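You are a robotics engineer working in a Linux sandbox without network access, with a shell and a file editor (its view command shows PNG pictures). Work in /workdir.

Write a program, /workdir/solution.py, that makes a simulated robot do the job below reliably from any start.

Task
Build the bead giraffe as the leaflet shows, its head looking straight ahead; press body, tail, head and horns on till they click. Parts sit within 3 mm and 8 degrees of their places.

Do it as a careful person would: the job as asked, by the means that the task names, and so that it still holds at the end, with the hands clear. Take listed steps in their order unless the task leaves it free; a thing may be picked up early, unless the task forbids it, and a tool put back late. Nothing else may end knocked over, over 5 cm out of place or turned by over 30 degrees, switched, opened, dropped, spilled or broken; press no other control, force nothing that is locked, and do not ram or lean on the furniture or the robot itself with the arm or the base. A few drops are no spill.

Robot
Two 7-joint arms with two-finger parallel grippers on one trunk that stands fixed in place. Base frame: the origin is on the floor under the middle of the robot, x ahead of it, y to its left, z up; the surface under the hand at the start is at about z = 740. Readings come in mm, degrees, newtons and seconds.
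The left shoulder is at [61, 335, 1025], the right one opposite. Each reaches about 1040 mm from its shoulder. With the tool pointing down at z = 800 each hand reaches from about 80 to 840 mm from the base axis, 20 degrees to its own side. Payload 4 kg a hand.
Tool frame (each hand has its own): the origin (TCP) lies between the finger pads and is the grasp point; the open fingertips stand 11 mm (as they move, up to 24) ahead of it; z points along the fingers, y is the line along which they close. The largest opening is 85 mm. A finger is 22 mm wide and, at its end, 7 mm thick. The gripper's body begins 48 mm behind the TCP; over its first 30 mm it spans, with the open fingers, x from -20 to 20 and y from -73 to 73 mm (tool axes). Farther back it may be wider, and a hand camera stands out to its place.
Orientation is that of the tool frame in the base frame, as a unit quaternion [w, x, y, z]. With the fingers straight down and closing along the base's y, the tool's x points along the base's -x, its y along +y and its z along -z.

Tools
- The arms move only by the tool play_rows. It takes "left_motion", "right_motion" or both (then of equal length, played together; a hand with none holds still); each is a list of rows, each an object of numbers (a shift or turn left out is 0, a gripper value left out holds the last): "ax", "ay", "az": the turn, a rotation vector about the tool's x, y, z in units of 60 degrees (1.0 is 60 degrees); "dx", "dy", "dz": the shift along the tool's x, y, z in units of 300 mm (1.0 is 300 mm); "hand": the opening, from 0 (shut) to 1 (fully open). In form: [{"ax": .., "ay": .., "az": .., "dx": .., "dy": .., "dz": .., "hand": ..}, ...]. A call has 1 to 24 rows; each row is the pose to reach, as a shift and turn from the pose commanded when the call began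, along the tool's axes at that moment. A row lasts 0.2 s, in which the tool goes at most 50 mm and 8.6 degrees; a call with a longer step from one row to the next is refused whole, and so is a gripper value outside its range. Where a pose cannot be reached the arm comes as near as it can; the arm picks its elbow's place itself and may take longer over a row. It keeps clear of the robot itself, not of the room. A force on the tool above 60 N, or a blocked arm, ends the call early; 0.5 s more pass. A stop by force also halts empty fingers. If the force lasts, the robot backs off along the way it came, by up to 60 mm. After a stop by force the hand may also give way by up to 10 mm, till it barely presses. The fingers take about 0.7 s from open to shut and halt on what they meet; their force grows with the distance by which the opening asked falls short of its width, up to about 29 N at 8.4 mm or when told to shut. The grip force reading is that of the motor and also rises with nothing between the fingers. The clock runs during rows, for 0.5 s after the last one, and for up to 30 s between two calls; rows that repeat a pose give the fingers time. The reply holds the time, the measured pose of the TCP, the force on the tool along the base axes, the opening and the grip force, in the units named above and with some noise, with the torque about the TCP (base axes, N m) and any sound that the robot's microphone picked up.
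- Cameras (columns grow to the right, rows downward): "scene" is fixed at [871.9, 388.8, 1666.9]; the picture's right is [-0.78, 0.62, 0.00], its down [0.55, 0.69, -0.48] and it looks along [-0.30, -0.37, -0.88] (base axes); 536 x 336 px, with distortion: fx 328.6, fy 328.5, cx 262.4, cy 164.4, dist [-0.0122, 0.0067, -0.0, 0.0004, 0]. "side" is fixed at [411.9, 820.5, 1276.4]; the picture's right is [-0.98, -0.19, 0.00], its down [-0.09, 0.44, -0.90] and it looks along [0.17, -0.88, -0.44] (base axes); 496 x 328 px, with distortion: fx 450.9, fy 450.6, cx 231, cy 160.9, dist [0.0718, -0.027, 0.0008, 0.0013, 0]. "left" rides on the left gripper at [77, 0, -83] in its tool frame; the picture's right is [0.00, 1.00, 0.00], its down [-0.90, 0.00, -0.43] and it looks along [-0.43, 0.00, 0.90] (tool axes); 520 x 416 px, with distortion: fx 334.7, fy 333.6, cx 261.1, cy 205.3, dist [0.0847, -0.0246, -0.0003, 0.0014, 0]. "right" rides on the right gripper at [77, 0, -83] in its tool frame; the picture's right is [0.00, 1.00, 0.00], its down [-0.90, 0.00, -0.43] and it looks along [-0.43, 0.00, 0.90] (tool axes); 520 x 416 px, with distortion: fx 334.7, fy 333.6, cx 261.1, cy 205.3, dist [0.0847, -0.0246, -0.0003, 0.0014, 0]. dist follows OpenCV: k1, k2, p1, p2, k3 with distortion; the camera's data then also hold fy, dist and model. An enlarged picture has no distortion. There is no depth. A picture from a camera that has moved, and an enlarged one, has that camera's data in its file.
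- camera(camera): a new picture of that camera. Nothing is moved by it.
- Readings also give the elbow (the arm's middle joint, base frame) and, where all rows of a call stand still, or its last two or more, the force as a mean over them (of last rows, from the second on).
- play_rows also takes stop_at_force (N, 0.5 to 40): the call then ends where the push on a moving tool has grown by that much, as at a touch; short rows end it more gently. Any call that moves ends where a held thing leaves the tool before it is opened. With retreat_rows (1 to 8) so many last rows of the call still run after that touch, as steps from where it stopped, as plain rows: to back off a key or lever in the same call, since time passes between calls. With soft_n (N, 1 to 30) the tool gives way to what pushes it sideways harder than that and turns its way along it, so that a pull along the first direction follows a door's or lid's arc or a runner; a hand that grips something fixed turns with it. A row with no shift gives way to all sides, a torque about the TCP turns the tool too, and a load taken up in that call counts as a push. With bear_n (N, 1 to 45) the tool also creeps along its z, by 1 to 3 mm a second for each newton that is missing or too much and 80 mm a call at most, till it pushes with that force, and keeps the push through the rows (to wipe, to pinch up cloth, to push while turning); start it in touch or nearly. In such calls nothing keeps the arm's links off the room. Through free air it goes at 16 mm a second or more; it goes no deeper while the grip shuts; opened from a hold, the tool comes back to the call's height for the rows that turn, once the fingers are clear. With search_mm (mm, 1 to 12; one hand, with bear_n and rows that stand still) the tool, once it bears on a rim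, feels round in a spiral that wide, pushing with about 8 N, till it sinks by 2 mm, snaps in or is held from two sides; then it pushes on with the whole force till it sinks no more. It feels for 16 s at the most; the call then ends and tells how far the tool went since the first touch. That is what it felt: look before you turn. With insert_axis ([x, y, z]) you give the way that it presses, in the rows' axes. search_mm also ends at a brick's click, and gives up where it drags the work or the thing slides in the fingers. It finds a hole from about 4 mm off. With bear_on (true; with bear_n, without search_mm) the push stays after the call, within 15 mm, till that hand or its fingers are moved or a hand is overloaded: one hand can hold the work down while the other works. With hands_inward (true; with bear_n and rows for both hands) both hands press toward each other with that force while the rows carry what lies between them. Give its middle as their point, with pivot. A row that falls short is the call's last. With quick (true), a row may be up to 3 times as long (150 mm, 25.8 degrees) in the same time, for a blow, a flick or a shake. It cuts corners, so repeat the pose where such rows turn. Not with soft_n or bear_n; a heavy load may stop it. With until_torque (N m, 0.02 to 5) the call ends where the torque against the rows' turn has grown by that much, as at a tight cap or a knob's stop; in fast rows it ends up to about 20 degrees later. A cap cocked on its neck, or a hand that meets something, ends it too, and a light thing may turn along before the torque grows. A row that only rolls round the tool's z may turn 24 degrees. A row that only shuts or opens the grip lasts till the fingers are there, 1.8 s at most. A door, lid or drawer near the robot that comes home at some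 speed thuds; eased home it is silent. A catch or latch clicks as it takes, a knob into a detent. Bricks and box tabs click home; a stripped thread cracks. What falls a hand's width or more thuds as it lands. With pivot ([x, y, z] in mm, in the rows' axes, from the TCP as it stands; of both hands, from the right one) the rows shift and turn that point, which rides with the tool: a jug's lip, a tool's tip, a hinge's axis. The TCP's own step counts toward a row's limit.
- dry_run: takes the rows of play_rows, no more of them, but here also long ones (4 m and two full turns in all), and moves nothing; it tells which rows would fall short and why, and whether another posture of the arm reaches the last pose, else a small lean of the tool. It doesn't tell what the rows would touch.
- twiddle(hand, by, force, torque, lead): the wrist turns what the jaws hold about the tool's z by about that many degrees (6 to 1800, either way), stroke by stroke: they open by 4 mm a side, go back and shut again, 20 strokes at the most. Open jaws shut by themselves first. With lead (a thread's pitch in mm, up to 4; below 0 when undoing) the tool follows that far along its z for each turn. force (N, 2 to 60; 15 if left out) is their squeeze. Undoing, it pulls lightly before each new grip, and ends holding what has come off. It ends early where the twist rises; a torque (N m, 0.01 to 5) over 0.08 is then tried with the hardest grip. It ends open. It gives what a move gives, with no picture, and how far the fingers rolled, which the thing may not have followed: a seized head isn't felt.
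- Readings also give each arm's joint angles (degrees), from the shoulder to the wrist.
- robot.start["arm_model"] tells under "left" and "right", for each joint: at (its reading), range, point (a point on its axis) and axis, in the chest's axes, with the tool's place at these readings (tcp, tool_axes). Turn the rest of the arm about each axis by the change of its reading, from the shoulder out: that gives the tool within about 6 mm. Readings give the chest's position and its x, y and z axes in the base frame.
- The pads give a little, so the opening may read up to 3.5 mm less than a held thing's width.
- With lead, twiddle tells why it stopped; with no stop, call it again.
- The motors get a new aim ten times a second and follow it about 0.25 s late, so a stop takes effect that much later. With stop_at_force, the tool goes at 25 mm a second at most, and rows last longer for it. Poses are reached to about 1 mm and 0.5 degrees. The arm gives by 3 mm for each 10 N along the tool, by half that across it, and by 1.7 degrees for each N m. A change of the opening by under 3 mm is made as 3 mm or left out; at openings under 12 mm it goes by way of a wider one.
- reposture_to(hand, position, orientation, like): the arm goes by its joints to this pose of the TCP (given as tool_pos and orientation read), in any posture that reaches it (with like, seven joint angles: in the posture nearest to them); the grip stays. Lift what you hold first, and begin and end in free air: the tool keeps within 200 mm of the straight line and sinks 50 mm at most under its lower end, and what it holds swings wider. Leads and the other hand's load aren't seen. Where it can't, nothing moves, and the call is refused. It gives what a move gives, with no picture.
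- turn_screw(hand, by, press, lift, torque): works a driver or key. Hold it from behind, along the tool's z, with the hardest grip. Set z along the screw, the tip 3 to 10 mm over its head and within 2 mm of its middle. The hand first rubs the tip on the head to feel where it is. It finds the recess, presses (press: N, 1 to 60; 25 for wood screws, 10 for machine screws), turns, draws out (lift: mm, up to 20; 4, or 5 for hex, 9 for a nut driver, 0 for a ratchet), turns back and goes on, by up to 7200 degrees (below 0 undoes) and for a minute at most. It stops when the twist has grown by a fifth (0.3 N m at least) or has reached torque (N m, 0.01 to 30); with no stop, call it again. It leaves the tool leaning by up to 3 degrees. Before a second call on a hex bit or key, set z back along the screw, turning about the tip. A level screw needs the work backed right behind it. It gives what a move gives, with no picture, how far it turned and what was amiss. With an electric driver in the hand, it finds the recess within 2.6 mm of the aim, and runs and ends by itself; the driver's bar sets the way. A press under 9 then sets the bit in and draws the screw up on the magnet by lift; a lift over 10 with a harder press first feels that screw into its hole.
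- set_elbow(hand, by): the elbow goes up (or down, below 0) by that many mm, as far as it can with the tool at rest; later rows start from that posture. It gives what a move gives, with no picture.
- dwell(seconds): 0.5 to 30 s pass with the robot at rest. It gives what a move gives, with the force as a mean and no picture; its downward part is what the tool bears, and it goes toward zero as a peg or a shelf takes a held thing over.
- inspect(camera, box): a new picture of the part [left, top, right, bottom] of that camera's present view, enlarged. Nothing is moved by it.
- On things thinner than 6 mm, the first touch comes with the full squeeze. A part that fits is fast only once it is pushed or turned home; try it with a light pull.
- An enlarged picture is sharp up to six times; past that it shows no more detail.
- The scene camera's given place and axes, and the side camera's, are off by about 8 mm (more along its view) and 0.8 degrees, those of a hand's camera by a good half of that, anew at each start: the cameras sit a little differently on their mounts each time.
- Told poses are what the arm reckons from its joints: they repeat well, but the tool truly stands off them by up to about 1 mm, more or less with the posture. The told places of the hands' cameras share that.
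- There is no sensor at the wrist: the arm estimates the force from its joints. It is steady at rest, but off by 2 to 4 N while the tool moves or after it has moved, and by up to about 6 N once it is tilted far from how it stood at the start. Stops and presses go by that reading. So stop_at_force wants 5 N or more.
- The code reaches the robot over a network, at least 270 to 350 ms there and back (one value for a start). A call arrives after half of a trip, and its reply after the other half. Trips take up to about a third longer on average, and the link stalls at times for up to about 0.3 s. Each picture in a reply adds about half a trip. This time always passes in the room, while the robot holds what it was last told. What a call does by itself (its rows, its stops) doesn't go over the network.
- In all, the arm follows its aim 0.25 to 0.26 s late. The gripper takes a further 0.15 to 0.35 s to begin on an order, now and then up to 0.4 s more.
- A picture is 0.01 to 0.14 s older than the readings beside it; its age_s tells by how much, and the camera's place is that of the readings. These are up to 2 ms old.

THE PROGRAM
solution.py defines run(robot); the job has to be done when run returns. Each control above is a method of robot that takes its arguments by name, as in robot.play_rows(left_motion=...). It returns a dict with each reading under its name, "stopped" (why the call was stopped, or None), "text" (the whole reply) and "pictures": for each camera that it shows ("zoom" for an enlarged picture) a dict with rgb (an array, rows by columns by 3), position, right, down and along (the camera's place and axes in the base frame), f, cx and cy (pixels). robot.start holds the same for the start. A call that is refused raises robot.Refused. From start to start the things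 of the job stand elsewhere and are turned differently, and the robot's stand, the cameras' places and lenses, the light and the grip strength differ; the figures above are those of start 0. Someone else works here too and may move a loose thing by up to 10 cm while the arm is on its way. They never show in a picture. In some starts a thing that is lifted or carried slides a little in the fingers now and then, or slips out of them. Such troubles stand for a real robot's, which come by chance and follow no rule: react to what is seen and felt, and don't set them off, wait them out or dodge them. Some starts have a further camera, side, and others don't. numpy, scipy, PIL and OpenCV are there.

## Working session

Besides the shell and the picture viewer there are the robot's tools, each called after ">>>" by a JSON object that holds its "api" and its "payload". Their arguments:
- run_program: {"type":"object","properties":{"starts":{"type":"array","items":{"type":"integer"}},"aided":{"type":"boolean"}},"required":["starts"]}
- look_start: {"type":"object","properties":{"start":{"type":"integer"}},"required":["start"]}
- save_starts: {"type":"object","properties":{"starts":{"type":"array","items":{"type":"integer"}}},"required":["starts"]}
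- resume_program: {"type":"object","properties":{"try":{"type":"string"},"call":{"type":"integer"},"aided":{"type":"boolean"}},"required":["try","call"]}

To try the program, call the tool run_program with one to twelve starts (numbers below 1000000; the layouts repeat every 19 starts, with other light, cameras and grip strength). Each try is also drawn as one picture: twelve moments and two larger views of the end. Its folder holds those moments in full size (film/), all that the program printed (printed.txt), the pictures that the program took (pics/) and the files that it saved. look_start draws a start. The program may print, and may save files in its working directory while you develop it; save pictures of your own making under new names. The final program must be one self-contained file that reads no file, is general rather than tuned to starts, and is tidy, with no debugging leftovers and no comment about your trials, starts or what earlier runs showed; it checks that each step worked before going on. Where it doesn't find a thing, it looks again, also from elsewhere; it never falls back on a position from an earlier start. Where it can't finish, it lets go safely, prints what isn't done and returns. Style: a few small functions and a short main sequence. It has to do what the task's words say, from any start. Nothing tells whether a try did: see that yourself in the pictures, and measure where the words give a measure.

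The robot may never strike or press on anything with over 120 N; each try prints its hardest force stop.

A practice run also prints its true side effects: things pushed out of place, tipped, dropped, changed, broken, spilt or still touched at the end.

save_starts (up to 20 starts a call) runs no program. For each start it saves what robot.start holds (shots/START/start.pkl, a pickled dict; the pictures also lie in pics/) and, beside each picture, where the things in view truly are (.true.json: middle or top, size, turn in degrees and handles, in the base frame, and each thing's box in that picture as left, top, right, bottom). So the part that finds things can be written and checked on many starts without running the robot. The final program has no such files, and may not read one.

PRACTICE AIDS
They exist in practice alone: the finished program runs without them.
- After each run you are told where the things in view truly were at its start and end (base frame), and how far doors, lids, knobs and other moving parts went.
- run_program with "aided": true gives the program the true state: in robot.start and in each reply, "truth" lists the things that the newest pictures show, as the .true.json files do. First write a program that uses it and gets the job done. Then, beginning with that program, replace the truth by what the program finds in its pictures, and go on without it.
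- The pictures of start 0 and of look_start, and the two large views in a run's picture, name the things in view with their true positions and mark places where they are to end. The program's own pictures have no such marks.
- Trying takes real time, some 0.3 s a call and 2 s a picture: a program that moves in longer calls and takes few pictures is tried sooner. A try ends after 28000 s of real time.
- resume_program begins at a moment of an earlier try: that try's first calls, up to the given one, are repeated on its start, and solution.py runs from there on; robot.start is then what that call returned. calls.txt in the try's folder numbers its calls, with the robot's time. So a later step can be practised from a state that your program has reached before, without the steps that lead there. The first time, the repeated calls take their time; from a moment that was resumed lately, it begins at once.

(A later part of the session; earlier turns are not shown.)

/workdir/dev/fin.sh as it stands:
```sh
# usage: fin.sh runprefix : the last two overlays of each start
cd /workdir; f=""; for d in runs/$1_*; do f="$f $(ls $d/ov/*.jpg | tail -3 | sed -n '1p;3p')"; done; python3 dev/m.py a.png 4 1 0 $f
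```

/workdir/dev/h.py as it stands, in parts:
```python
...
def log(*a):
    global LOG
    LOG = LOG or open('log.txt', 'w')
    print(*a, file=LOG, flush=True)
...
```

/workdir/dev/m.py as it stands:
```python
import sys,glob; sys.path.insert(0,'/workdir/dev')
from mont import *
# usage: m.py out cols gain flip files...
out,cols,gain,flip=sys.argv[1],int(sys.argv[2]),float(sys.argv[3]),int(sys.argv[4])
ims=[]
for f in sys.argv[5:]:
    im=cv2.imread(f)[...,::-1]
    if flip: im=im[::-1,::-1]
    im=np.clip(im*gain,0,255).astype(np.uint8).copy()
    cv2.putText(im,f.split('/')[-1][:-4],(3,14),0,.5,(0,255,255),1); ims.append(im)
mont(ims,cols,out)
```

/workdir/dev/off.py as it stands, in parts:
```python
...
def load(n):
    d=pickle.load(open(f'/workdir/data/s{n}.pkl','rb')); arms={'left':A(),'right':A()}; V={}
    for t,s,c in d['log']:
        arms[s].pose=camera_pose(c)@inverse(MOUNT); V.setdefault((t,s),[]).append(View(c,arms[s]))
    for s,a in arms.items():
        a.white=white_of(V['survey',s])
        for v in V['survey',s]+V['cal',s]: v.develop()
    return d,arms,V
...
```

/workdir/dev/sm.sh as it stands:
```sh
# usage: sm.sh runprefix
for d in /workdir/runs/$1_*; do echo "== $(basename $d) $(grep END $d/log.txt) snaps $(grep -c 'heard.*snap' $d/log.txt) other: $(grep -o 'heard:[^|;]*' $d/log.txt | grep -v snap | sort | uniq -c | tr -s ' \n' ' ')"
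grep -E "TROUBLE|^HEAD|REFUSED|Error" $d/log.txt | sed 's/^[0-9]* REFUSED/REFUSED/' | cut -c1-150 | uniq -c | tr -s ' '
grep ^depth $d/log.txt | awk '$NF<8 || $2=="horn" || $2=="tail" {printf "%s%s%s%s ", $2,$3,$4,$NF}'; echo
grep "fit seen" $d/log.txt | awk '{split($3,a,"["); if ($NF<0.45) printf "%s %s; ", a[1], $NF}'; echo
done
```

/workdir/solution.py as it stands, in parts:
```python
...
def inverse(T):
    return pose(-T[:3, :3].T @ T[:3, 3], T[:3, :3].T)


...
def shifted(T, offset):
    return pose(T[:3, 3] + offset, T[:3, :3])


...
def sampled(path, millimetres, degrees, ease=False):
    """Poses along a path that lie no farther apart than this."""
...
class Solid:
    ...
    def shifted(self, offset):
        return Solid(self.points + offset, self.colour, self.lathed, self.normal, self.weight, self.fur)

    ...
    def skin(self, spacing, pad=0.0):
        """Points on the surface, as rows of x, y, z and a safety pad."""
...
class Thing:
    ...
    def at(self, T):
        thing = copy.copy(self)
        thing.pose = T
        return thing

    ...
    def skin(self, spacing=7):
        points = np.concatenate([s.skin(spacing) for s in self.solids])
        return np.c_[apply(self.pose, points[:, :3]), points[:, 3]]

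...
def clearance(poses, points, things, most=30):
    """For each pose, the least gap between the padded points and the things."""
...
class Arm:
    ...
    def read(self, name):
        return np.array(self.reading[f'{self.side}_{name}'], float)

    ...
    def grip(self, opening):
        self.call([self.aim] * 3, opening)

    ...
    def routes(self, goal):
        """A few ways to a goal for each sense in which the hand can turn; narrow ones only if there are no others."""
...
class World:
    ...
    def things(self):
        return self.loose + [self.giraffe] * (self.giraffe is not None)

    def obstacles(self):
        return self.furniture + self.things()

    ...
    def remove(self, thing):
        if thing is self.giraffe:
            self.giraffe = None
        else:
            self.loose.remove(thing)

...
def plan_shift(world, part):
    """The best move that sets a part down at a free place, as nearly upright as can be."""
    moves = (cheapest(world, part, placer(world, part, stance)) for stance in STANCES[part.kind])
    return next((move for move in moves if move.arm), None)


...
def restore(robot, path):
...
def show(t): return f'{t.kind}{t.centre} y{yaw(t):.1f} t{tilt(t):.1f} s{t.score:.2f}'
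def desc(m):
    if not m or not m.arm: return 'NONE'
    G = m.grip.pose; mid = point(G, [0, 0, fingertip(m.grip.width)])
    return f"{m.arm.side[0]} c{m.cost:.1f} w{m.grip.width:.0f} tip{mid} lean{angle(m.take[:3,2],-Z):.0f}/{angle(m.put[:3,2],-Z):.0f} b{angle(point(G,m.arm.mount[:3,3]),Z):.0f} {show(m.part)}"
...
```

>>> {"api": "run_program", "payload": {"starts": [55,65,66,69,72,73]}}

```text
start 55: the program ran to its end; ended at 1732 s after 870 calls; force stops 0; side effects: none; picture: runs/043_start55/film.png
truly, at the start (base frame, mm): giraffe base middle [585.0, -45.0, 793.0], turned -90.0 degrees; hoof bead middle [412.0, -187.0, 748.0], turned 94.0 degrees; leg bead middle [832.0, 102.0, 759.0], turned 37.0 degrees; hoof bead middle [454.0, -46.0, 748.0], turned -38.0 degrees; leg bead middle [660.0, -12.0, 768.0], turned -168.0 degrees; hoof bead middle [565.0, 174.0, 754.0], turned 132.0 degrees; leg bead middle [688.0, -104.0, 768.0], turned 172.0 degrees; hoof bead middle [500.0, 10.0, 750.0], turned -92.0 degrees; leg bead middle [668.0, 116.0, 768.0], turned 25.0 degrees; neck bead middle [494.0, -271.0, 751.0], turned -95.0 degrees; neck bead middle [562.0, 59.0, 754.0], turned -37.0 degrees; neck bead middle [439.0, -133.0, 748.0], turned -139.0 degrees; neck bead middle [497.0, -101.0, 748.0], turned 74.0 degrees; neck bead middle [686.0, -139.0, 754.0], turned 1.0 degrees; neck bead middle [662.0, -238.0, 754.0], turned -90.0 degrees; giraffe body middle [775.0, -107.0, 773.0], turned -10.0 degrees
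truly, at the end (base frame, mm): giraffe base middle [584.0, -43.0, 793.0], turned -89.0 degrees; hoof bead middle [598.0, -10.0, 774.0], turned -147.0 degrees; leg bead middle [569.0, -11.0, 804.0], turned 56.0 degrees; hoof bead middle [603.0, -76.0, 774.0], turned 51.0 degrees; leg bead middle [604.0, -76.0, 804.0], turned -50.0 degrees; hoof bead middle [566.0, -77.0, 774.0], turned 81.0 degrees; leg bead middle [566.0, -77.0, 804.0], turned -145.0 degrees; hoof bead middle [569.0, -11.0, 774.0], turned 3.0 degrees; leg bead middle [598.0, -10.0, 804.0], turned 119.0 degrees; neck bead middle [585.0, -77.0, 936.0], turned 144.0 degrees; neck bead middle [585.0, -76.0, 920.0], turned -29.0 degrees; neck bead middle [584.0, -76.0, 904.0], turned 171.0 degrees; neck bead middle [585.0, -76.0, 888.0], turned -26.0 degrees; neck bead middle [585.0, -76.0, 872.0], turned -92.0 degrees; neck bead middle [584.0, -76.0, 952.0], turned 15.0 degrees; giraffe body middle [584.0, -43.0, 900.0], turned -89.0 degrees
The giraffe is built.

start 65: the program ran to its end; ended at 1730 s after 854 calls; force stops 0; side effects: none; picture: runs/043_start65/film.png
truly, at the start (base frame, mm): giraffe base middle [585.0, -95.0, 793.0], turned -90.0 degrees; hoof bead middle [574.0, -190.0, 754.0], turned 178.0 degrees; leg bead middle [672.0, 75.0, 768.0], turned -1.0 degrees; hoof bead middle [358.0, 51.0, 748.0], turned -137.0 degrees; leg bead middle [682.0, -74.0, 768.0], turned -89.0 degrees; hoof bead middle [494.0, 85.0, 750.0], turned 82.0 degrees; leg bead middle [834.0, 44.0, 761.0], turned -58.0 degrees; hoof bead middle [618.0, 131.0, 754.0], turned -69.0 degrees; leg bead middle [808.0, -143.0, 768.0], turned -110.0 degrees; neck bead middle [457.0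, -109.0, 748.0], turned 162.0 degrees; neck bead middle [503.0, -303.0, 751.0], turned -13.0 degrees; neck bead middle [447.0, -61.0, 748.0], turned -53.0 degrees; neck bead middle [396.0, -191.0, 748.0], turned 146.0 degrees; neck bead middle [634.0, 2.0, 754.0], turned 88.0 degrees; neck bead middle [650.0, -270.0, 754.0], turned -177.0 degrees; giraffe body middle [752.0, -20.0, 773.0], turned -158.0 degrees
truly, at the end (base frame, mm): giraffe base middle [585.0, -92.0, 793.0], turned -88.0 degrees; hoof bead middle [604.0, -124.0, 774.0], turned 36.0 degrees; leg bead middle [567.0, -126.0, 804.0], turned -112.0 degrees; hoof bead middle [598.0, -59.0, 774.0], turned 180.0 degrees; leg bead middle [605.0, -124.0, 804.0], turned 25.0 degrees; hoof bead middle [570.0, -60.0, 774.0], turned -42.0 degrees; leg bead middle [569.0, -59.0, 804.0], turned 62.0 degrees; hoof bead middle [567.0, -126.0, 774.0], turned -147.0 degrees; leg bead middle [597.0, -58.0, 804.0], turned -144.0 degrees; neck bead middle [586.0, -125.0, 904.0], turned -77.0 degrees; neck bead middle [586.0, -125.0, 952.0], turned 39.0 degrees; neck bead middle [586.0, -125.0, 936.0], turned 39.0 degrees; neck bead middle [586.0, -125.0, 920.0], turned 113.0 degrees; neck bead middle [586.0, -125.0, 872.0], turned 83.0 degrees; neck bead middle [586.0, -125.0, 888.0], turned 80.0 degrees; giraffe body middle [585.0, -92.0, 900.0], turned -88.0 degrees
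The giraffe is built.

start 66: the program ran to its end; ended at 1656 s after 858 calls; force stops 0; side effects: none; picture: runs/043_start66/film.png
truly, at the start (base frame, mm): giraffe base middle [535.0, 105.0, 793.0], turned -90.0 degrees; hoof bead middle [446.0, 348.0, 748.0], turned 9.0 degrees; leg bead middle [751.0, 284.0, 768.0], turned -10.0 degrees; hoof bead middle [371.0, 100.0, 748.0], turned 11.0 degrees; leg bead middle [615.0, 86.0, 768.0], turned 152.0 degrees; hoof bead middle [341.0, 289.0, 748.0], turned 62.0 degrees; leg bead middle [604.0, 293.0, 768.0], turned -165.0 degrees; hoof bead middle [427.0, 121.0, 748.0], turned -119.0 degrees; leg bead middle [655.0, 220.0, 768.0], turned -63.0 degrees; neck bead middle [538.0, 209.0, 754.0], turned 53.0 degrees; neck bead middle [447.0, -103.0, 748.0], turned 167.0 degrees; neck bead middle [418.0, 2.0, 748.0], turned -29.0 degrees; neck bead middle [362.0, -78.0, 748.0], turned -164.0 degrees; neck bead middle [750.0, 198.0, 754.0], turned -98.0 degrees; neck bead middle [587.0, 228.0, 754.0], turned 131.0 degrees; giraffe body middle [704.0, 114.0, 773.0], turned 89.0 degrees
truly, at the end (base frame, mm): giraffe base middle [534.0, 108.0, 793.0], turned -90.0 degrees; hoof bead middle [548.0, 141.0, 774.0], turned -160.0 degrees; leg bead middle [521.0, 142.0, 804.0], turned -168.0 degrees; hoof bead middle [515.0, 76.0, 774.0], turned 33.0 degrees; leg bead middle [553.0, 75.0, 804.0], turned 58.0 degrees; hoof bead middle [520.0, 141.0, 774.0], turned 37.0 degrees; leg bead middle [548.0, 141.0, 804.0], turned 172.0 degrees; hoof bead middle [553.0, 76.0, 774.0], turned -136.0 degrees; leg bead middle [515.0, 76.0, 804.0], turned -22.0 degrees; neck bead middle [534.0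, 76.0, 872.0], turned 78.0 degrees; neck bead middle [534.0, 76.0, 920.0], turned 3.0 degrees; neck bead middle [534.0, 76.0, 904.0], turned 49.0 degrees; neck bead middle [534.0, 75.0, 952.0], turned -95.0 degrees; neck bead middle [534.0, 75.0, 936.0], turned 117.0 degrees; neck bead middle [534.0, 75.0, 888.0], turned -70.0 degrees; giraffe body middle [534.0, 108.0, 900.0], turned -90.0 degrees
The giraffe is built.

start 69: the program ran to its end; ended at 1679 s after 849 calls; force stops 0; side effects: none; picture: runs/043_start69/film.png
truly, at the start (base frame, mm): giraffe base middle [484.0, -86.0, 791.0], turned -156.0 degrees; hoof bead middle [612.0, 39.0, 754.0], turned -133.0 degrees; leg bead middle [709.0, 78.0, 768.0], turned -146.0 degrees; hoof bead middle [531.0, 81.0, 754.0], turned 63.0 degrees; leg bead middle [741.0, -9.0, 768.0], turned 138.0 degrees; hoof bead middle [462.0, -188.0, 748.0], turned -77.0 degrees; leg bead middle [639.0, -75.0, 768.0], turned -139.0 degrees; hoof bead middle [352.0, 61.0, 748.0], turned -146.0 degrees; leg bead middle [754.0, 29.0, 768.0], turned -145.0 degrees; neck bead middle [496.0, 28.0, 748.0], turned 2.0 degrees; neck bead middle [521.0, -197.0, 754.0], turned -81.0 degrees; neck bead middle [617.0, -35.0, 754.0], turned -15.0 degrees; neck bead middle [445.0, 63.0, 748.0], turned -102.0 degrees; neck bead middle [656.0, 53.0, 754.0], turned 106.0 degrees; neck bead middle [784.0, -79.0, 754.0], turned -154.0 degrees; giraffe body middle [778.0, -285.0, 773.0], turned 70.0 degrees
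truly, at the end (base frame, mm): giraffe base middle [421.0, -77.0, 787.0], turned -151.0 degrees; hoof bead middle [443.0, -49.0, 768.0], turned 16.0 degrees; leg bead middle [456.0, -73.0, 798.0], turned 28.0 degrees; hoof bead middle [456.0, -73.0, 768.0], turned 135.0 degrees; leg bead middle [382.0, -76.0, 798.0], turned -83.0 degrees; hoof bead middle [402.0, -110.0, 768.0], turned 106.0 degrees; leg bead middle [402.0, -110.0, 798.0], turned 122.0 degrees; hoof bead middle [383.0, -76.0, 768.0], turned 167.0 degrees; leg bead middle [443.0, -49.0, 798.0], turned 65.0 degrees; neck bead middle [392.0, -93.0, 866.0], turned -147.0 degrees; neck bead middle [392.0, -93.0, 914.0], turned 23.0 degrees; neck bead middle [392.0, -93.0, 898.0], turned 25.0 degrees; neck bead middle [392.0, -94.0, 882.0], turned -100.0 degrees; neck bead middle [392.0, -94.0, 930.0], turned -36.0 degrees; neck bead middle [392.0, -94.0, 946.0], turned 97.0 degrees; giraffe body middle [421.0, -77.0, 894.0], turned -150.0 degrees
The giraffe is built.

start 72: the program ran to its end; ended at 2137 s after 1086 calls; force stops 0; side effects: none; picture: runs/043_start72/film.png
truly, at the start (base frame, mm): giraffe base middle [585.0, 5.0, 793.0], turned -90.0 degrees; hoof bead middle [592.0, 114.0, 754.0], turned -71.0 degrees; leg bead middle [662.0, -27.0, 768.0], turned 48.0 degrees; hoof bead middle [471.0, 172.0, 748.0], turned 168.0 degrees; leg bead middle [639.0, 164.0, 768.0], turned 36.0 degrees; hoof bead middle [404.0, 204.0, 748.0], turned 9.0 degrees; leg bead middle [787.0, -71.0, 768.0], turned 58.0 degrees; hoof bead middle [418.0, 7.0, 748.0], turned -19.0 degrees; leg bead middle [667.0, 118.0, 768.0], turned -38.0 degrees; neck bead middle [435.0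, -210.0, 748.0], turned 97.0 degrees; neck bead middle [530.0, -195.0, 754.0], turned 131.0 degrees; neck bead middle [500.0, -8.0, 751.0], turned -64.0 degrees; neck bead middle [445.0, -51.0, 748.0], turned 103.0 degrees; neck bead middle [738.0, -71.0, 754.0], turned -105.0 degrees; neck bead middle [744.0, -180.0, 754.0], turned -11.0 degrees; giraffe body middle [709.0, 38.0, 773.0], turned 25.0 degrees
truly, at the end (base frame, mm): giraffe base middle [385.0, 150.0, 787.0], turned -25.0 degrees; hoof bead middle [423.0, 154.0, 768.0], turned 84.0 degrees; leg bead middle [422.0, 154.0, 798.0], turned -167.0 degrees; hoof bead middle [360.0, 177.0, 768.0], turned -175.0 degrees; leg bead middle [360.0, 176.0, 798.0], turned 88.0 degrees; hoof bead middle [349.0, 152.0, 768.0], turned 27.0 degrees; leg bead middle [349.0, 151.0, 798.0], turned 126.0 degrees; hoof bead middle [407.0, 120.0, 768.0], turned 71.0 degrees; leg bead middle [407.0, 120.0, 798.0], turned 10.0 degrees; neck bead middle [415.0, 137.0, 898.0], turned 91.0 degrees; neck bead middle [415.0, 137.0, 914.0], turned 179.0 degrees; neck bead middle [415.0, 137.0, 866.0], turned -85.0 degrees; neck bead middle [415.0, 137.0, 882.0], turned -33.0 degrees; neck bead middle [415.0, 137.0, 930.0], turned 27.0 degrees; neck bead middle [415.0, 137.0, 946.0], turned 43.0 degrees; giraffe body middle [385.0, 150.0, 894.0], turned -24.0 degrees
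The giraffe is built.

start 73: the program ran to its end; ended at 1778 s after 931 calls; force stops 0; side effects: none; picture: runs/043_start73/film.png
truly, at the start (base frame, mm): giraffe base middle [530.0, -61.0, 793.0], turned 92.0 degrees; hoof bead middle [390.0, 37.0, 748.0], turned -16.0 degrees; leg bead middle [655.0, 116.0, 768.0], turned -20.0 degrees; hoof bead middle [534.0, 239.0, 754.0], turned 44.0 degrees; leg bead middle [780.0, 191.0, 758.0], turned 142.0 degrees; hoof bead middle [451.0, 129.0, 751.0], turned -125.0 degrees; leg bead middle [626.0, 42.0, 768.0], turned -93.0 degrees; hoof bead middle [521.0, 134.0, 754.0], turned 12.0 degrees; leg bead middle [660.0, 223.0, 768.0], turned 38.0 degrees; neck bead middle [464.0, -233.0, 754.0], turned -33.0 degrees; neck bead middle [368.0, -89.0, 748.0], turned 32.0 degrees; neck bead middle [452.0, -185.0, 751.0], turned -53.0 degrees; neck bead middle [333.0, -170.0, 748.0], turned -132.0 degrees; neck bead middle [669.0, 152.0, 754.0], turned 0.0 degrees; neck bead middle [669.0, -193.0, 754.0], turned 64.0 degrees; giraffe body middle [685.0, 25.0, 819.0], turned -84.0 degrees
truly, at the end (base frame, mm): giraffe base middle [532.0, -63.0, 793.0], turned 91.0 degrees; hoof bead middle [512.0, -30.0, 774.0], turned -124.0 degrees; leg bead middle [550.0, -30.0, 804.0], turned 58.0 degrees; hoof bead middle [518.0, -96.0, 774.0], turned -146.0 degrees; leg bead middle [546.0, -96.0, 804.0], turned 123.0 degrees; hoof bead middle [546.0, -96.0, 774.0], turned -78.0 degrees; leg bead middle [512.0, -30.0, 804.0], turned -97.0 degrees; hoof bead middle [550.0, -30.0, 774.0], turned -152.0 degrees; leg bead middle [518.0, -96.0, 804.0], turned -113.0 degrees; neck bead middle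 [531.0, -30.0, 872.0], turned -10.0 degrees; neck bead middle [531.0, -30.0, 888.0], turned 158.0 degrees; neck bead middle [531.0, -30.0, 936.0], turned 178.0 degrees; neck bead middle [531.0, -30.0, 952.0], turned -68.0 degrees; neck bead middle [531.0, -30.0, 904.0], turned 131.0 degrees; neck bead middle [531.0, -30.0, 920.0], turned 89.0 degrees; giraffe body middle [532.0, -63.0, 900.0], turned 91.0 degrees
The giraffe is built.
```

```bash
cd /workdir; cp -r src src_043; cat > dev/ck.sh <<'E'
# usage: ck.sh runprefix : leans, refusals, flipped wrists
cd /workdir; for d in runs/$1_*; do echo "$d leans $(grep -cE 'leant|leaned' $d/log.txt) dry $(grep -c ' dry ' $d/log.txt) negJ6 $(grep -cE 'J(-?[0-9]+,){5}-' $d/log.txt)"; grep -E "REFUSED|fell short" $d/log.txt | cut -c1-200; done
E
bash dev/sm.sh 043; bash dev/ck.sh 043; bash dev/fin.sh 043; grep -E "TROUBLE|CHECKPOINT|plan_shift|CLOSER|^giraffe" runs/043_start72/log.txt | cut -c1-200 | head -50
```

```text
== 043_start55 END real 1601 cpu 94 MB 285 snaps 5 other: 
 1 HEAD 3 0.65 0.51 [ 0. -0.1 0.5] 0.1
tail(0,0)-0.5 tail(0,0)-0.1 tail(0.8,0)7.7 head(0,0)5.9 horn(0,0)7.7 horn(0,0)7.5 

== 043_start65 END real 1608 cpu 88 MB 279 snaps 5 other: 
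 1 HEAD 3 0.6 0.52 [ 0.1 -0.3 0.7] 0.4
body(0,0)7.8 tail(0,0)7.8 head(0,0)5.6 horn(0,0)-1.8 horn(0,0)8.0 horn(0,0)7.7 
yellow 0.39; 
== 043_start66 END real 1561 cpu 94 MB 282 snaps 5 other: 
 1 TROUBLE the body is not where it was
 1 HEAD 3 0.64 0.5 [ 0.4 -0.7 0.7] 0.1
body(0,0)7.8 tail(0,0)7.1 head(0,0)5.7 horn(0,0)-0.8 horn(0,0)7.6 horn(0,0)-0.0 horn(0,0)0.4 horn(0.8,0)7.4 
yellow 0.39; 
== 043_start69 END real 1525 cpu 83 MB 282 snaps 5 other: 
 1 HEAD 3 0.57 0.43 [0.2 0.9 1.4] 1.3
tail(0,0)8.1 head(0,0)6.0 horn(0,0)7.6 horn(0,0)6.7 
hoof 0.44; 
== 043_start72 END real 1939 cpu 110 MB 287 snaps 5 other: 
 3 TROUBLE the body is not where it was
 1 TROUBLE the giraffe is not where it was
 1 HEAD 3 0.66 0.49 [-0.1 0.3 0.1] 0.4
body(0,0)7.8 tail(0,0)8.2 head(0,0)6.3 horn(0,0)8.7 horn(0,0)0.1 horn(0,0)7.8 
yellow 0.41; 
== 043_start73 END real 1604 cpu 100 MB 282 snaps 5 other:  1 heard: thud 
 2 TROUBLE the leg slipped
 1 TROUBLE there is no way to the tail
 1 HEAD 3 0.63 0.55 [0.1 1.2 1.4] -0.4
tail(0,0)7.7 yellow(0,0)2.8 head(0,0)6.0 horn(0,0)8.1 horn(0,0)3.8 horn(0,0)8.2 

runs/043_start55 leans 0 dry 0 negJ6 0
runs/043_start65 leans 0 dry 0 negJ6 0
runs/043_start66 leans 0 dry 0 negJ6 0
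runs/043_start69 leans 0 dry 0 negJ6 0
runs/043_start72 leans 0 dry 0 negJ6 0
runs/043_start73 leans 0 dry 2 negJ6 0
giraffe base[585.4   4.9 756. ] y-90.4 t0.0 s0.00 missing {}
CHECKPOINT 157 looked
CHECKPOINT 157 0 prepared
CHECKPOINT 189 1 hoof
CHECKPOINT 214 2 hoof
CHECKPOINT 239 3 hoof
CHECKPOINT 266 4 hoof
CHECKPOINT 297 5 leg
CHECKPOINT 327 6 leg
CHECKPOINT 354 7 leg
CHECKPOINT 384 8 leg
  plan_shift cpu1 l c0.6 w36 tip[-10.  -8.  18.] lean0/0 b81 body[686.9  87.1 773. ] y25.2 t90.0 s0.44
  plan_shift cpu1 r c1.5 w6 tip[33.  -6.1 46.9] lean40/50 b14 body[480.3 240.2 786.2] y-89.9 t90.0 s0.44
TROUBLE the body is not where it was
CLOSER [480.3 240.2 786.2] 260 out ['body[480.3 240.2 786.2] y-89.9 t90.0 s0.44'] in ['body[480.6 240.3 778.2] y-87.6 t82.4 s0.79']
  plan_shift cpu1 r c1.4 w6 tip[33.  -5.1 45.9] lean43/40 b58 body[480.6 240.3 778.2] y-87.6 t82.4 s0.79
TROUBLE the body is not where it was
CLOSER [460.2 241.  784.4] 260 out ['body[460.2 241.  784.4] y105.1 t0.0 s0.79'] in ['body[460.1 236.1 769.2] y124.1 t17.2 s0.82']
  plan_shift cpu0 l c0.5 w54 tip[-12.3   0.   12.5] lean22/20 b55 body[460.1 236.1 769.2] y124.1 t17.2 s0.82
TROUBLE the body is not where it was
CLOSER [461.  240.6 758. ] 260 out ['body[461.  240.6 758. ] y-104.9 t0.0 s0.82'] in ['body[461.3 240.8 768.9] y-105.1 t11.5 s0.84']
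  plan_shift cpu0 l c0.7 w54 tip[-11.    0.   13.1] lean41/30 b64 body[461.3 240.8 768.9] y-105.1 t11.5 s0.84
TROUBLE the giraffe is not where it was
giraffe base[385.1 150.  750. ] y-24.5 t0.0 s0.54 missing {}
CHECKPOINT 668 looked
CHECKPOINT 710 9 body
CHECKPOINT 755 10 tail
CHECKPOINT 783 11 orange
CHECKPOINT 809 12 yellow
CHECKPOINT 837 13 orange
CHECKPOINT 865 14 yellow
CHECKPOINT 895 15 orange
CHECKPOINT 922 16 yellow
CHECKPOINT 959 17 head
CHECKPOINT 1004 18 horn
  plan_shift cpu0 r c0.7 w12 tip[-4.5  0.  16. ] lean1/0 b48 horn[ 562.  -351.7  746.1] y9.1 t90.5 s0.63
CHECKPOINT 1074 19 horn
```

View /workdir/v/a.png

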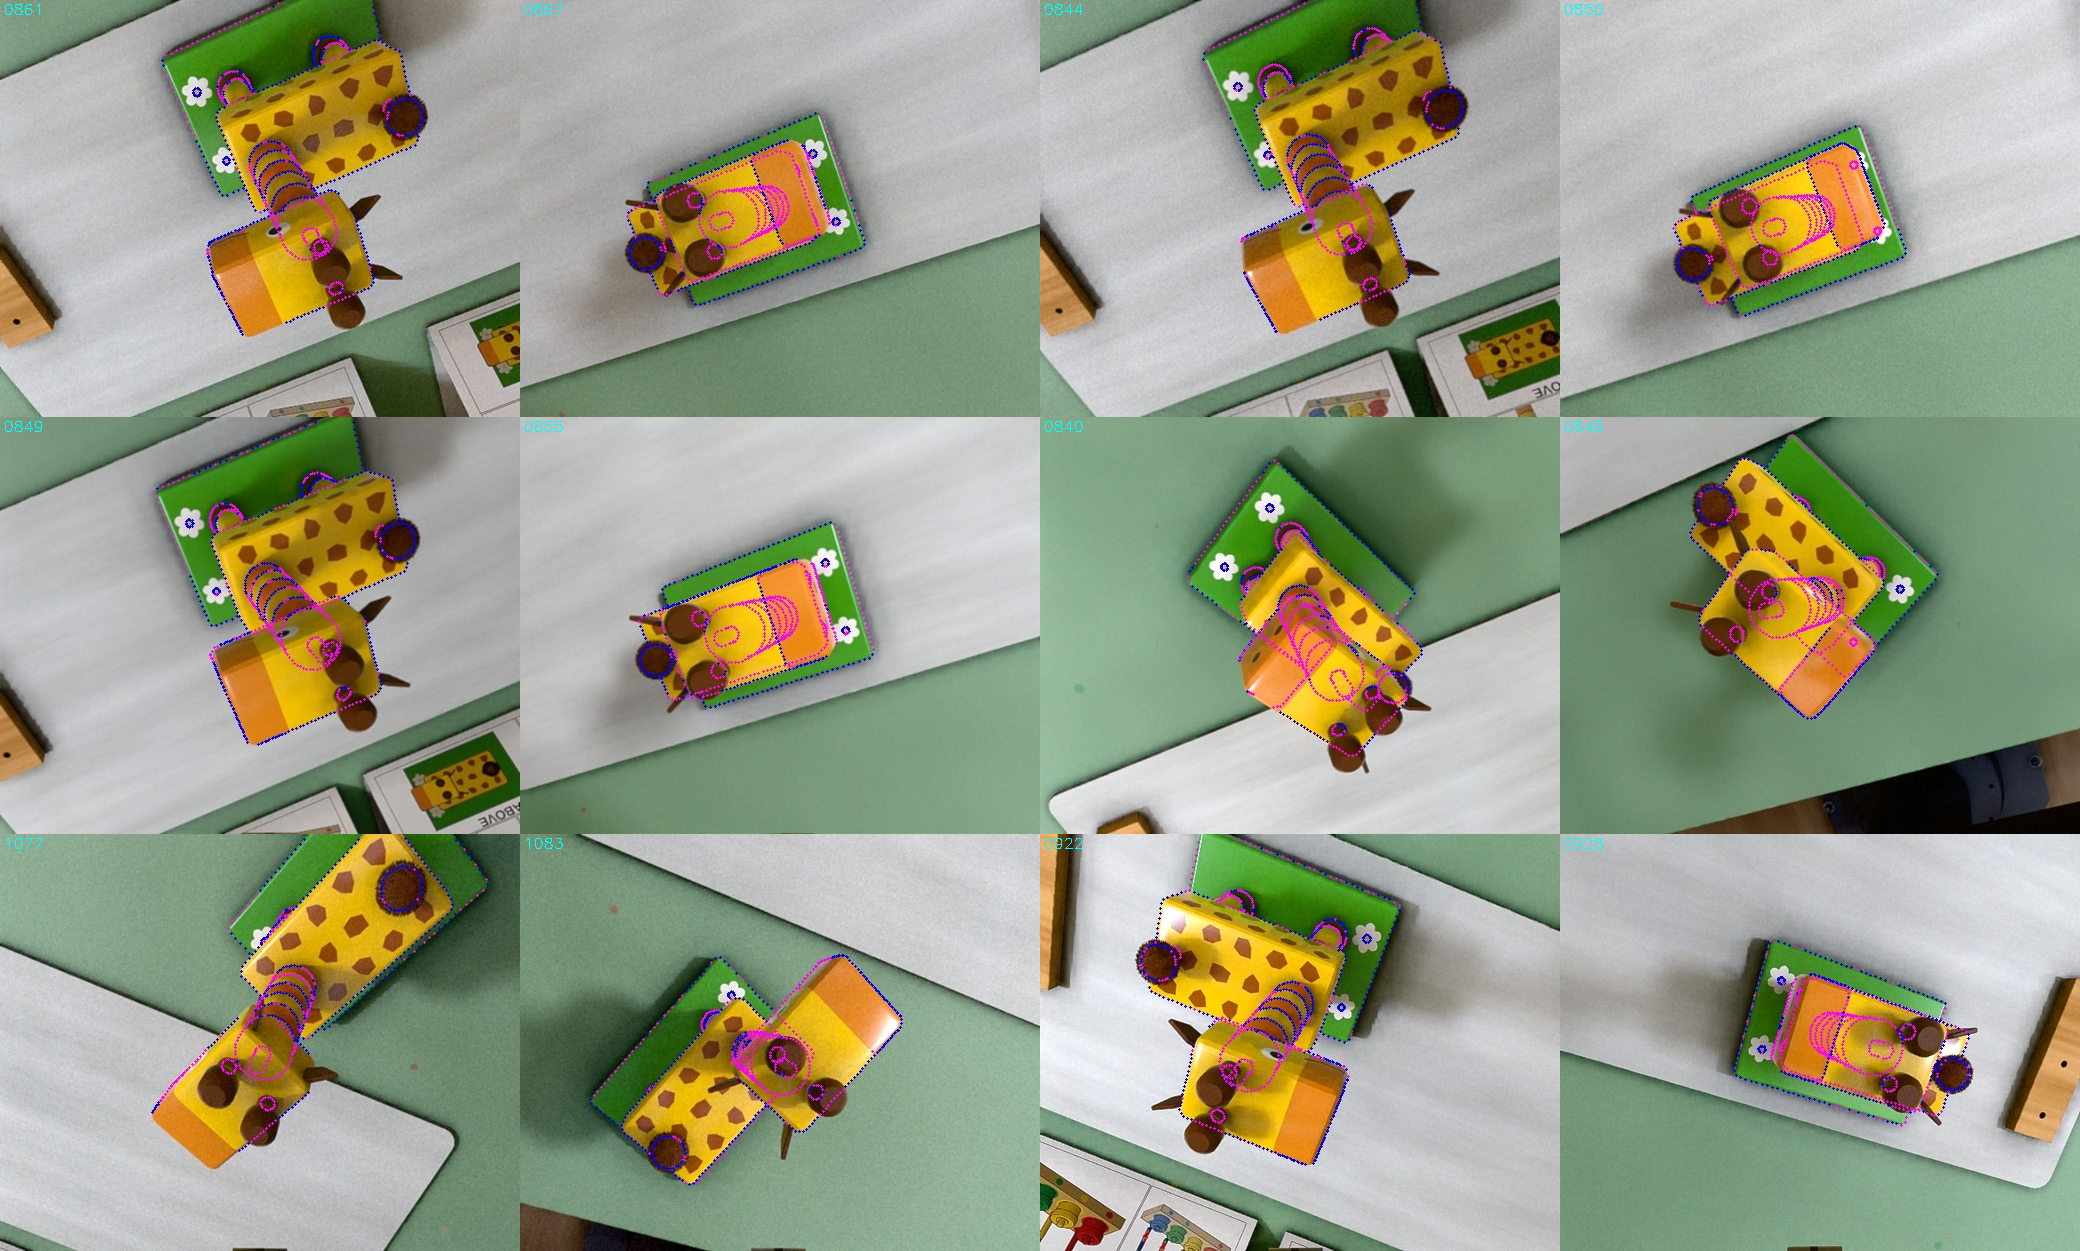

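```bash
cd /workdir; grep -v "^  fit fitted" runs/043_start72/log.txt | awk '/CHECKPOINT 354/{p=1} p{print} /TROUBLE/{if(p)exit}' | cut -c1-220
```

```text
CHECKPOINT 354 7 leg
  plan_mount cpu0 r c0.1 w18 tip[ 2.7  0.  22.5] lean20/20 b48 leg[787.8 -71.1 768.5] y-5.9 t0.0 s0.80
356 t674 use>park>travel l 20 [ 363.4  405.9 1055.1] F [ 1.8 -0.5  0.9] o 26.9 J-76,34,-102,101,34,90,84 
357 t676 use>park>travel l 3 [ 342.9  442.4 1055.1] F [ 2.1 -1.5  1.5] o 26.9 J-85,35,-105,103,35,90,85 
358 t677 pick>spread>grip r 3 [ 342.2 -443.5 1054. ] F [-0.1 -0.1 -0.8] o 34.9 J-77,48,-115,103,44,101,70 
360 t682 mount>pick>travel r 20 [763.3 -73.9 983.9] F [-0.2 -0.8 -0.5] o 34.9 J6,68,-85,38,84,89,142 
361 t684 mount>pick>travel r 6 [763.9 -73.5 841.9] F [-0.2 -1.4  0.2] o 34.9 J1,77,-80,52,89,77,132 
362 inspect pick>zoom>zoom 
  fit pick leg[787.4 -71.1 768.5] y5.5 t0.0 s0.80 moved [-0.5 -0.  -0. ] [ 0.  -0.  -0.3] match 0.84
363 t687 mount>pick>glide r 6 [773.6 -72.5 813.1] F [-0.7 -0.6 -0.4] o 34.9 J2,80,-80,50,91,75,132 
364 t690 mount>pick>feel r 9 [782.1 -72.6 790.8] F [-0.1 -2.  -0.1] o 34.9 J2,82,-79,48,91,73,134 
365 t692 mount>pick>grip r 3 [782.  -72.5 791. ] F [-0.1 -1.8  0. ] o 17.6 J2,82,-79,48,91,73,134 
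366 t694 mount>pick>glide r 7 [781.9 -72.4 816. ] F [ 0.3 -0.1 -0.9] o 17.6 J2,80,-79,48,90,75,134 
368 t699 engage>approach>travel r 20 [566.5  41.4 920.6] F [-0.8 -0.7 -2.8] o 17.6 J27,68,-71,45,77,106,53 
369 t700 engage>approach>travel r 1 [566.7  41.  920.6] F [-1.1 -2.  -0.5] o 17.6 J27,68,-71,46,77,105,52 
371 t703 line_up>visit>travel r 8 [602.4   5.8 935. ] F [-0.1  0.1 -1.4] o 17.6 J23,66,-70,44,76,105,58 
372 inspect sight_load>zoom>zoom 
LOAD leg 372 mouth [ 1.7 -0.2  0. ] turn [ 0.  -0.8 -0. ] m 0.76
374 t708 line_up>visit>travel r 8 [566.4  42.2 907.4] F [ 0.4 -0.5 -1.6] o 17.6 J26,68,-70,47,76,103,52 
375 inspect sight_giraffe>zoom>zoom 
  fit sight_giraffe base[582.2   3.5 756. ] y-90.7 t0.0 s0.00 moved [-0.9 -0.6  0. ] [-0.  -0.  -0.4] match 0.64
376 inspect sight_giraffe>zoom>zoom 
  fit sight_giraffe base[582.2   3.4 756. ] y-90.7 t0.0 s0.00 moved [ 0.  -0.1  0. ] [ 0.  -0.   0.1] match 0.70
377 t710 slide_on>engage>glide r 2 [565.6  41.2 905.3] F [-1.1  0.4 -1.5] o 17.6 J26,68,-70,48,76,103,51 
378 t712 slide_on>engage>glide r 6 [565.4  41.9 891.8] F [-0.1 -1.4 -1.7] o 17.6 J26,69,-70,49,76,102,50 
379 t717 slide_on>engage>feel r 21 [565.6  42.1 873.4] F [-0.5  0.3  0. ] o 17.6 J25,70,-70,51,76,100,49 
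depth leg (0, 0) 11.7 11.7
380 t720 mount>slide_on>feel r 6 [565.6  41.4 862.3] F [-1.6 -0.7 -1.3] o 17.6 J25,71,-70,52,77,99,48 
381 t721 mount>slide_on>glide r 2 [565.7  41.4 862.6] F [-1.6 -1.  -1.3] o 17.6 J25,71,-70,52,77,100,48 
382 t723 mount>let_go>grip r 3 [565.6  41.4 862.6] F [-1.6 -1.1 -1.2] o 27.5 J25,71,-70,52,77,100,48 
383 t725 build>mount>glide r 8 [565.5  41.2 909.9] F [ 0.  -0.4 -1.2] o 27.5 J26,68,-71,48,76,104,51 
384 inspect seen>zoom>zoom 
  fit seen leg[568.8  37.7 804.5] y-90.6 t0.0 s0.00 moved [ 0.2  1.2 -0. ] [-0. -0.  0.] match 0.90
CHECKPOINT 384 8 leg
  plan_shift cpu1 l c0.6 w36 tip[-10.  -8.  18.] lean0/0 b81 body[686.9  87.1 773. ] y25.2 t90.0 s0.44
386 t732 use>park>travel r 20 [ 372.9 -333.3 1053. ] F [-0.2 -1.2 -1.7] o 27.5 J-61,30,-96,101,32,88,74 
387 t734 use>park>travel r 5 [ 341.7 -441.7 1055.5] F [-1.3 -0.5 -0.8] o 27.5 J-84,36,-106,103,36,91,83 
388 t736 pick>spread>grip l 3 [ 342.6  442.4 1055.2] F [ 2.1  0.1 -1.8] o 52.7 J-85,35,-105,103,35,90,85 
390 t742 shift>pick>travel l 20 [ 649.4   99.2 1054.5] F [ 1.7 -0.8  0.8] o 52.7 J15,54,-34,23,28,106,-51 
391 t745 shift>pick>travel l 11 [677.8  85.2 842.6] F [3.1 0.  0.6] o 52.7 J11,64,-35,45,31,78,-60 
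392 inspect pick>zoom>zoom 
  fit pick body[685.7  87.3 773. ] y25.1 t90.0 s0.44 moved [-1.2  0.2  0. ] [-0.   0.  -0.1] match 0.76
393 t748 shift>pick>glide l 6 [676.4  84.6 811.8] F [ 1.8 -2.   0.8] o 52.7 J11,65,-34,48,32,74,-61 
394 t751 shift>pick>feel l 9 [676.2  84.2 787.9] F [ 2.7 -1.1  1.5] o 52.7 J11,66,-33,49,32,71,-62 
395 t753 shift>pick>grip l 3 [676.2  84.  788.2] F [ 2.8 -0.9  1.1] o 35.9 J11,66,-33,49,32,71,-62 
396 t756 shift>pick>glide l 7 [676.6  83.5 813. ] F [ 2.8 -1.7 -1. ] o 35.9 J11,65,-33,48,31,74,-61 
398 t761 shift>set_down>travel l 20 [480.1 250.6 813. ] F [ 1.9 -2.6 -1.1] o 35.9 J-26,52,-61,107,55,57,31 
399 t762 shift>set_down>travel l 3 [479.9 250.8 808. ] F [ 1.  -1.4 -1. ] o 35.9 J-26,52,-60,107,56,56,30 
400 t765 shift>set_down>feel l 7 [480.2 251.2 801.3] F [ 2.3 -1.2 -0.3] o 35.9 J-26,53,-60,108,56,55,30 stopped in row 7 (left hand): the force on the tool changed by as much as was asked; the commanded pose now lies on 
401 t766 shift>set_down>glide l 2 [480.3 251.2 801.6] F [ 2.2 -1.2 -0.2] o 35.9 J-26,53,-60,108,56,55,30 
402 t768 set_down>let_go>grip l 3 [480.4 251.2 801.6] F [ 2.  -1.4  1.1] o 46.0 J-26,53,-60,107,56,56,29 
403 t771 shift>set_down>glide l 8 [480.1 250.8 855.4] F [ 2.1 -1.2  1.5] o 46.0 J-28,48,-64,104,50,62,34 
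  plan_shift cpu1 r c1.5 w6 tip[33.  -6.1 46.9] lean40/50 b14 body[480.3 240.2 786.2] y-89.9 t90.0 s0.44
405 t777 use>park>travel l 19 [ 342.   442.6 1054.9] F [ 1.8 -0.1  0.1] o 46.0 J-83,38,-108,103,38,93,81 
406 t778 pick>spread>grip r 3 [ 341.7 -441.7 1055.6] F [-0.2 -1.2 -0.5] o 23.5 J-84,36,-106,103,36,91,83 
408 t784 shift>pick>travel r 20 [ 402.3  207.2 1054.3] F [-0.4 -1.4 -0.8] o 23.5 J50,47,-56,65,77,93,80 
409 t787 shift>pick>travel r 9 [401.4 206.7 840.1] F [ 0.2 -2.  -0.7] o 23.5 J51,62,-49,81,88,79,56 
410 inspect pick>zoom>zoom 
  fit pick body[488.7 243.7 786.2] y-86.8 t90.0 s0.44 moved [8.5 3.5 0. ] [0.  0.  3.1] match 0.14
TROUBLE the body is not where it was
```

View /workdir/runs/043_start72/film.png

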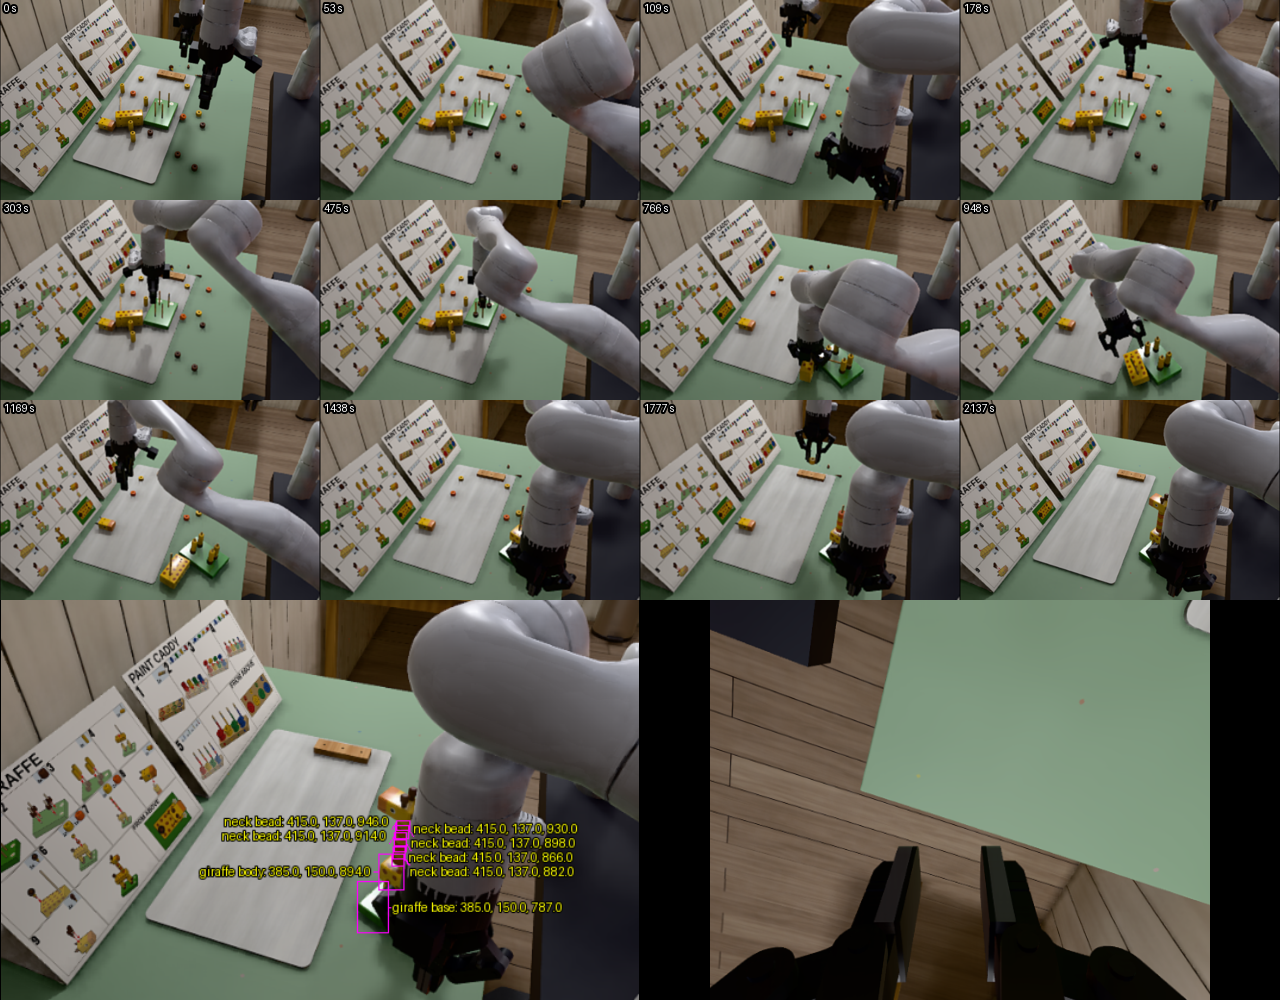

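```bash
cd /workdir/dev; cat > r72.py <<'E'
import sys,os
os.chdir('/tmp')
src=open('/workdir/solution.py').read()
exec(src)
w=restore(None,'/workdir/runs/043_start72/cp384.pkl')
for t in w.things(): print(show(t))
body=[t for t in w.loose if t.kind=='body'][0]
m=plan_shift(w,body); print(desc(m))
arm=m.arm
arm.reading=dict(arm.reading); arm.reading['left_joint angles']=[11,65,-33,48,31,74,-61]; arm.reading['left_opening']=35.9
arm.aim=shifted(m.take,25*Z); arm.load=body.at(inverse(m.grip.pose)); w.remove(body)
goal=shifted(m.put,25*Z)
print('room',clearance([arm.aim,goal],arm.skin(),w.obstacles()))
for t in w.obstacles(): print(t.kind,clearance([arm.aim,goal],arm.skin(),[t]),clearance([arm.aim,goal],arm.load.skin(),[t]))
legs=next(arm.routes(goal))
for leg in legs:
    P=sampled(leg,15,8)
    print(np.array(P)[[0,-1],:3,3], clearance(P,arm.skin(),w.obstacles(),15),clearance(P,arm.skin(),[w.giraffe],15))
E
python3 r72.py
```

```text
body[686.9  87.1 773. ] y25.2 t90.0 s0.44
block[ 619.8 -249.9  754. ] y179.9 t0.0 s0.79
head[758.  133.5 760. ] y178.3 t0.0 s0.64
orange[500.9  -8.1 752. ] y-5.8 t23.3 s0.81
yellow[446.  -50.5 748. ] y4.7 t0.0 s0.84
orange[ 434.7 -210.   748. ] y-2.6 t0.0 s0.81
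orange[738.6 -70.9 754. ] y-4.4 t0.0 s0.80
yellow[ 529.7 -194.5  754. ] y-0.3 t0.0 s0.88
yellow[ 744.1 -179.8  754. ] y0.6 t0.0 s0.75
tail[ 641.1 -319.6  748.9] y-23.1 t83.1 s0.67
horn[ 491.3 -300.   746.1] y-73.5 t90.7 s0.70
horn[ 562.4 -351.7  746.1] y8.8 t90.2 s0.63
base[582.2   3.4 756. ] y-90.7 t0.0 s0.00
l c0.6 w36 tip[-10.  -8.  18.] lean0/0 b81 body[686.9  87.1 773. ] y25.2 t90.0 s0.44
room [ 0.9 24. ]
table [30.  26.5] [30.  26.5]
mat [25. 24.] [25. 24.]
leaflet [30. 30.] [30. 30.]
leaflet [30. 30.] [30. 30.]
block [30. 30.] [30. 30.]
head [ 0.9 30. ] [ 0.9 30. ]
orange [30. 30.] [30. 30.]
yellow [30. 30.] [30. 30.]
orange [30. 30.] [30. 30.]
orange [30. 30.] [30. 30.]
yellow [30. 30.] [30. 30.]
yellow [30. 30.] [30. 30.]
tail [30. 30.] [30. 30.]
horn [30. 30.] [30. 30.]
horn [30. 30.] [30. 30.]
base [ 7. 30.] [ 7. 30.]
[[667.5  92.9 812.8]
 [480.  250.  812.8]] [ 4.9  6.1 15.  15.  15.  15.   2.5  1.9  4.2 15.  15.  15.  15.  15.  15.  15.  15.  15. ] [ 4.9  6.1 15.  15.  15.  15.   2.5  1.9  4.2 15.  15.  15.  15.  15.  15.  15.  15.  15. ]
[[480.  250.  808.3]
 [480.  250.  808.3]] [15.] [15.]
```

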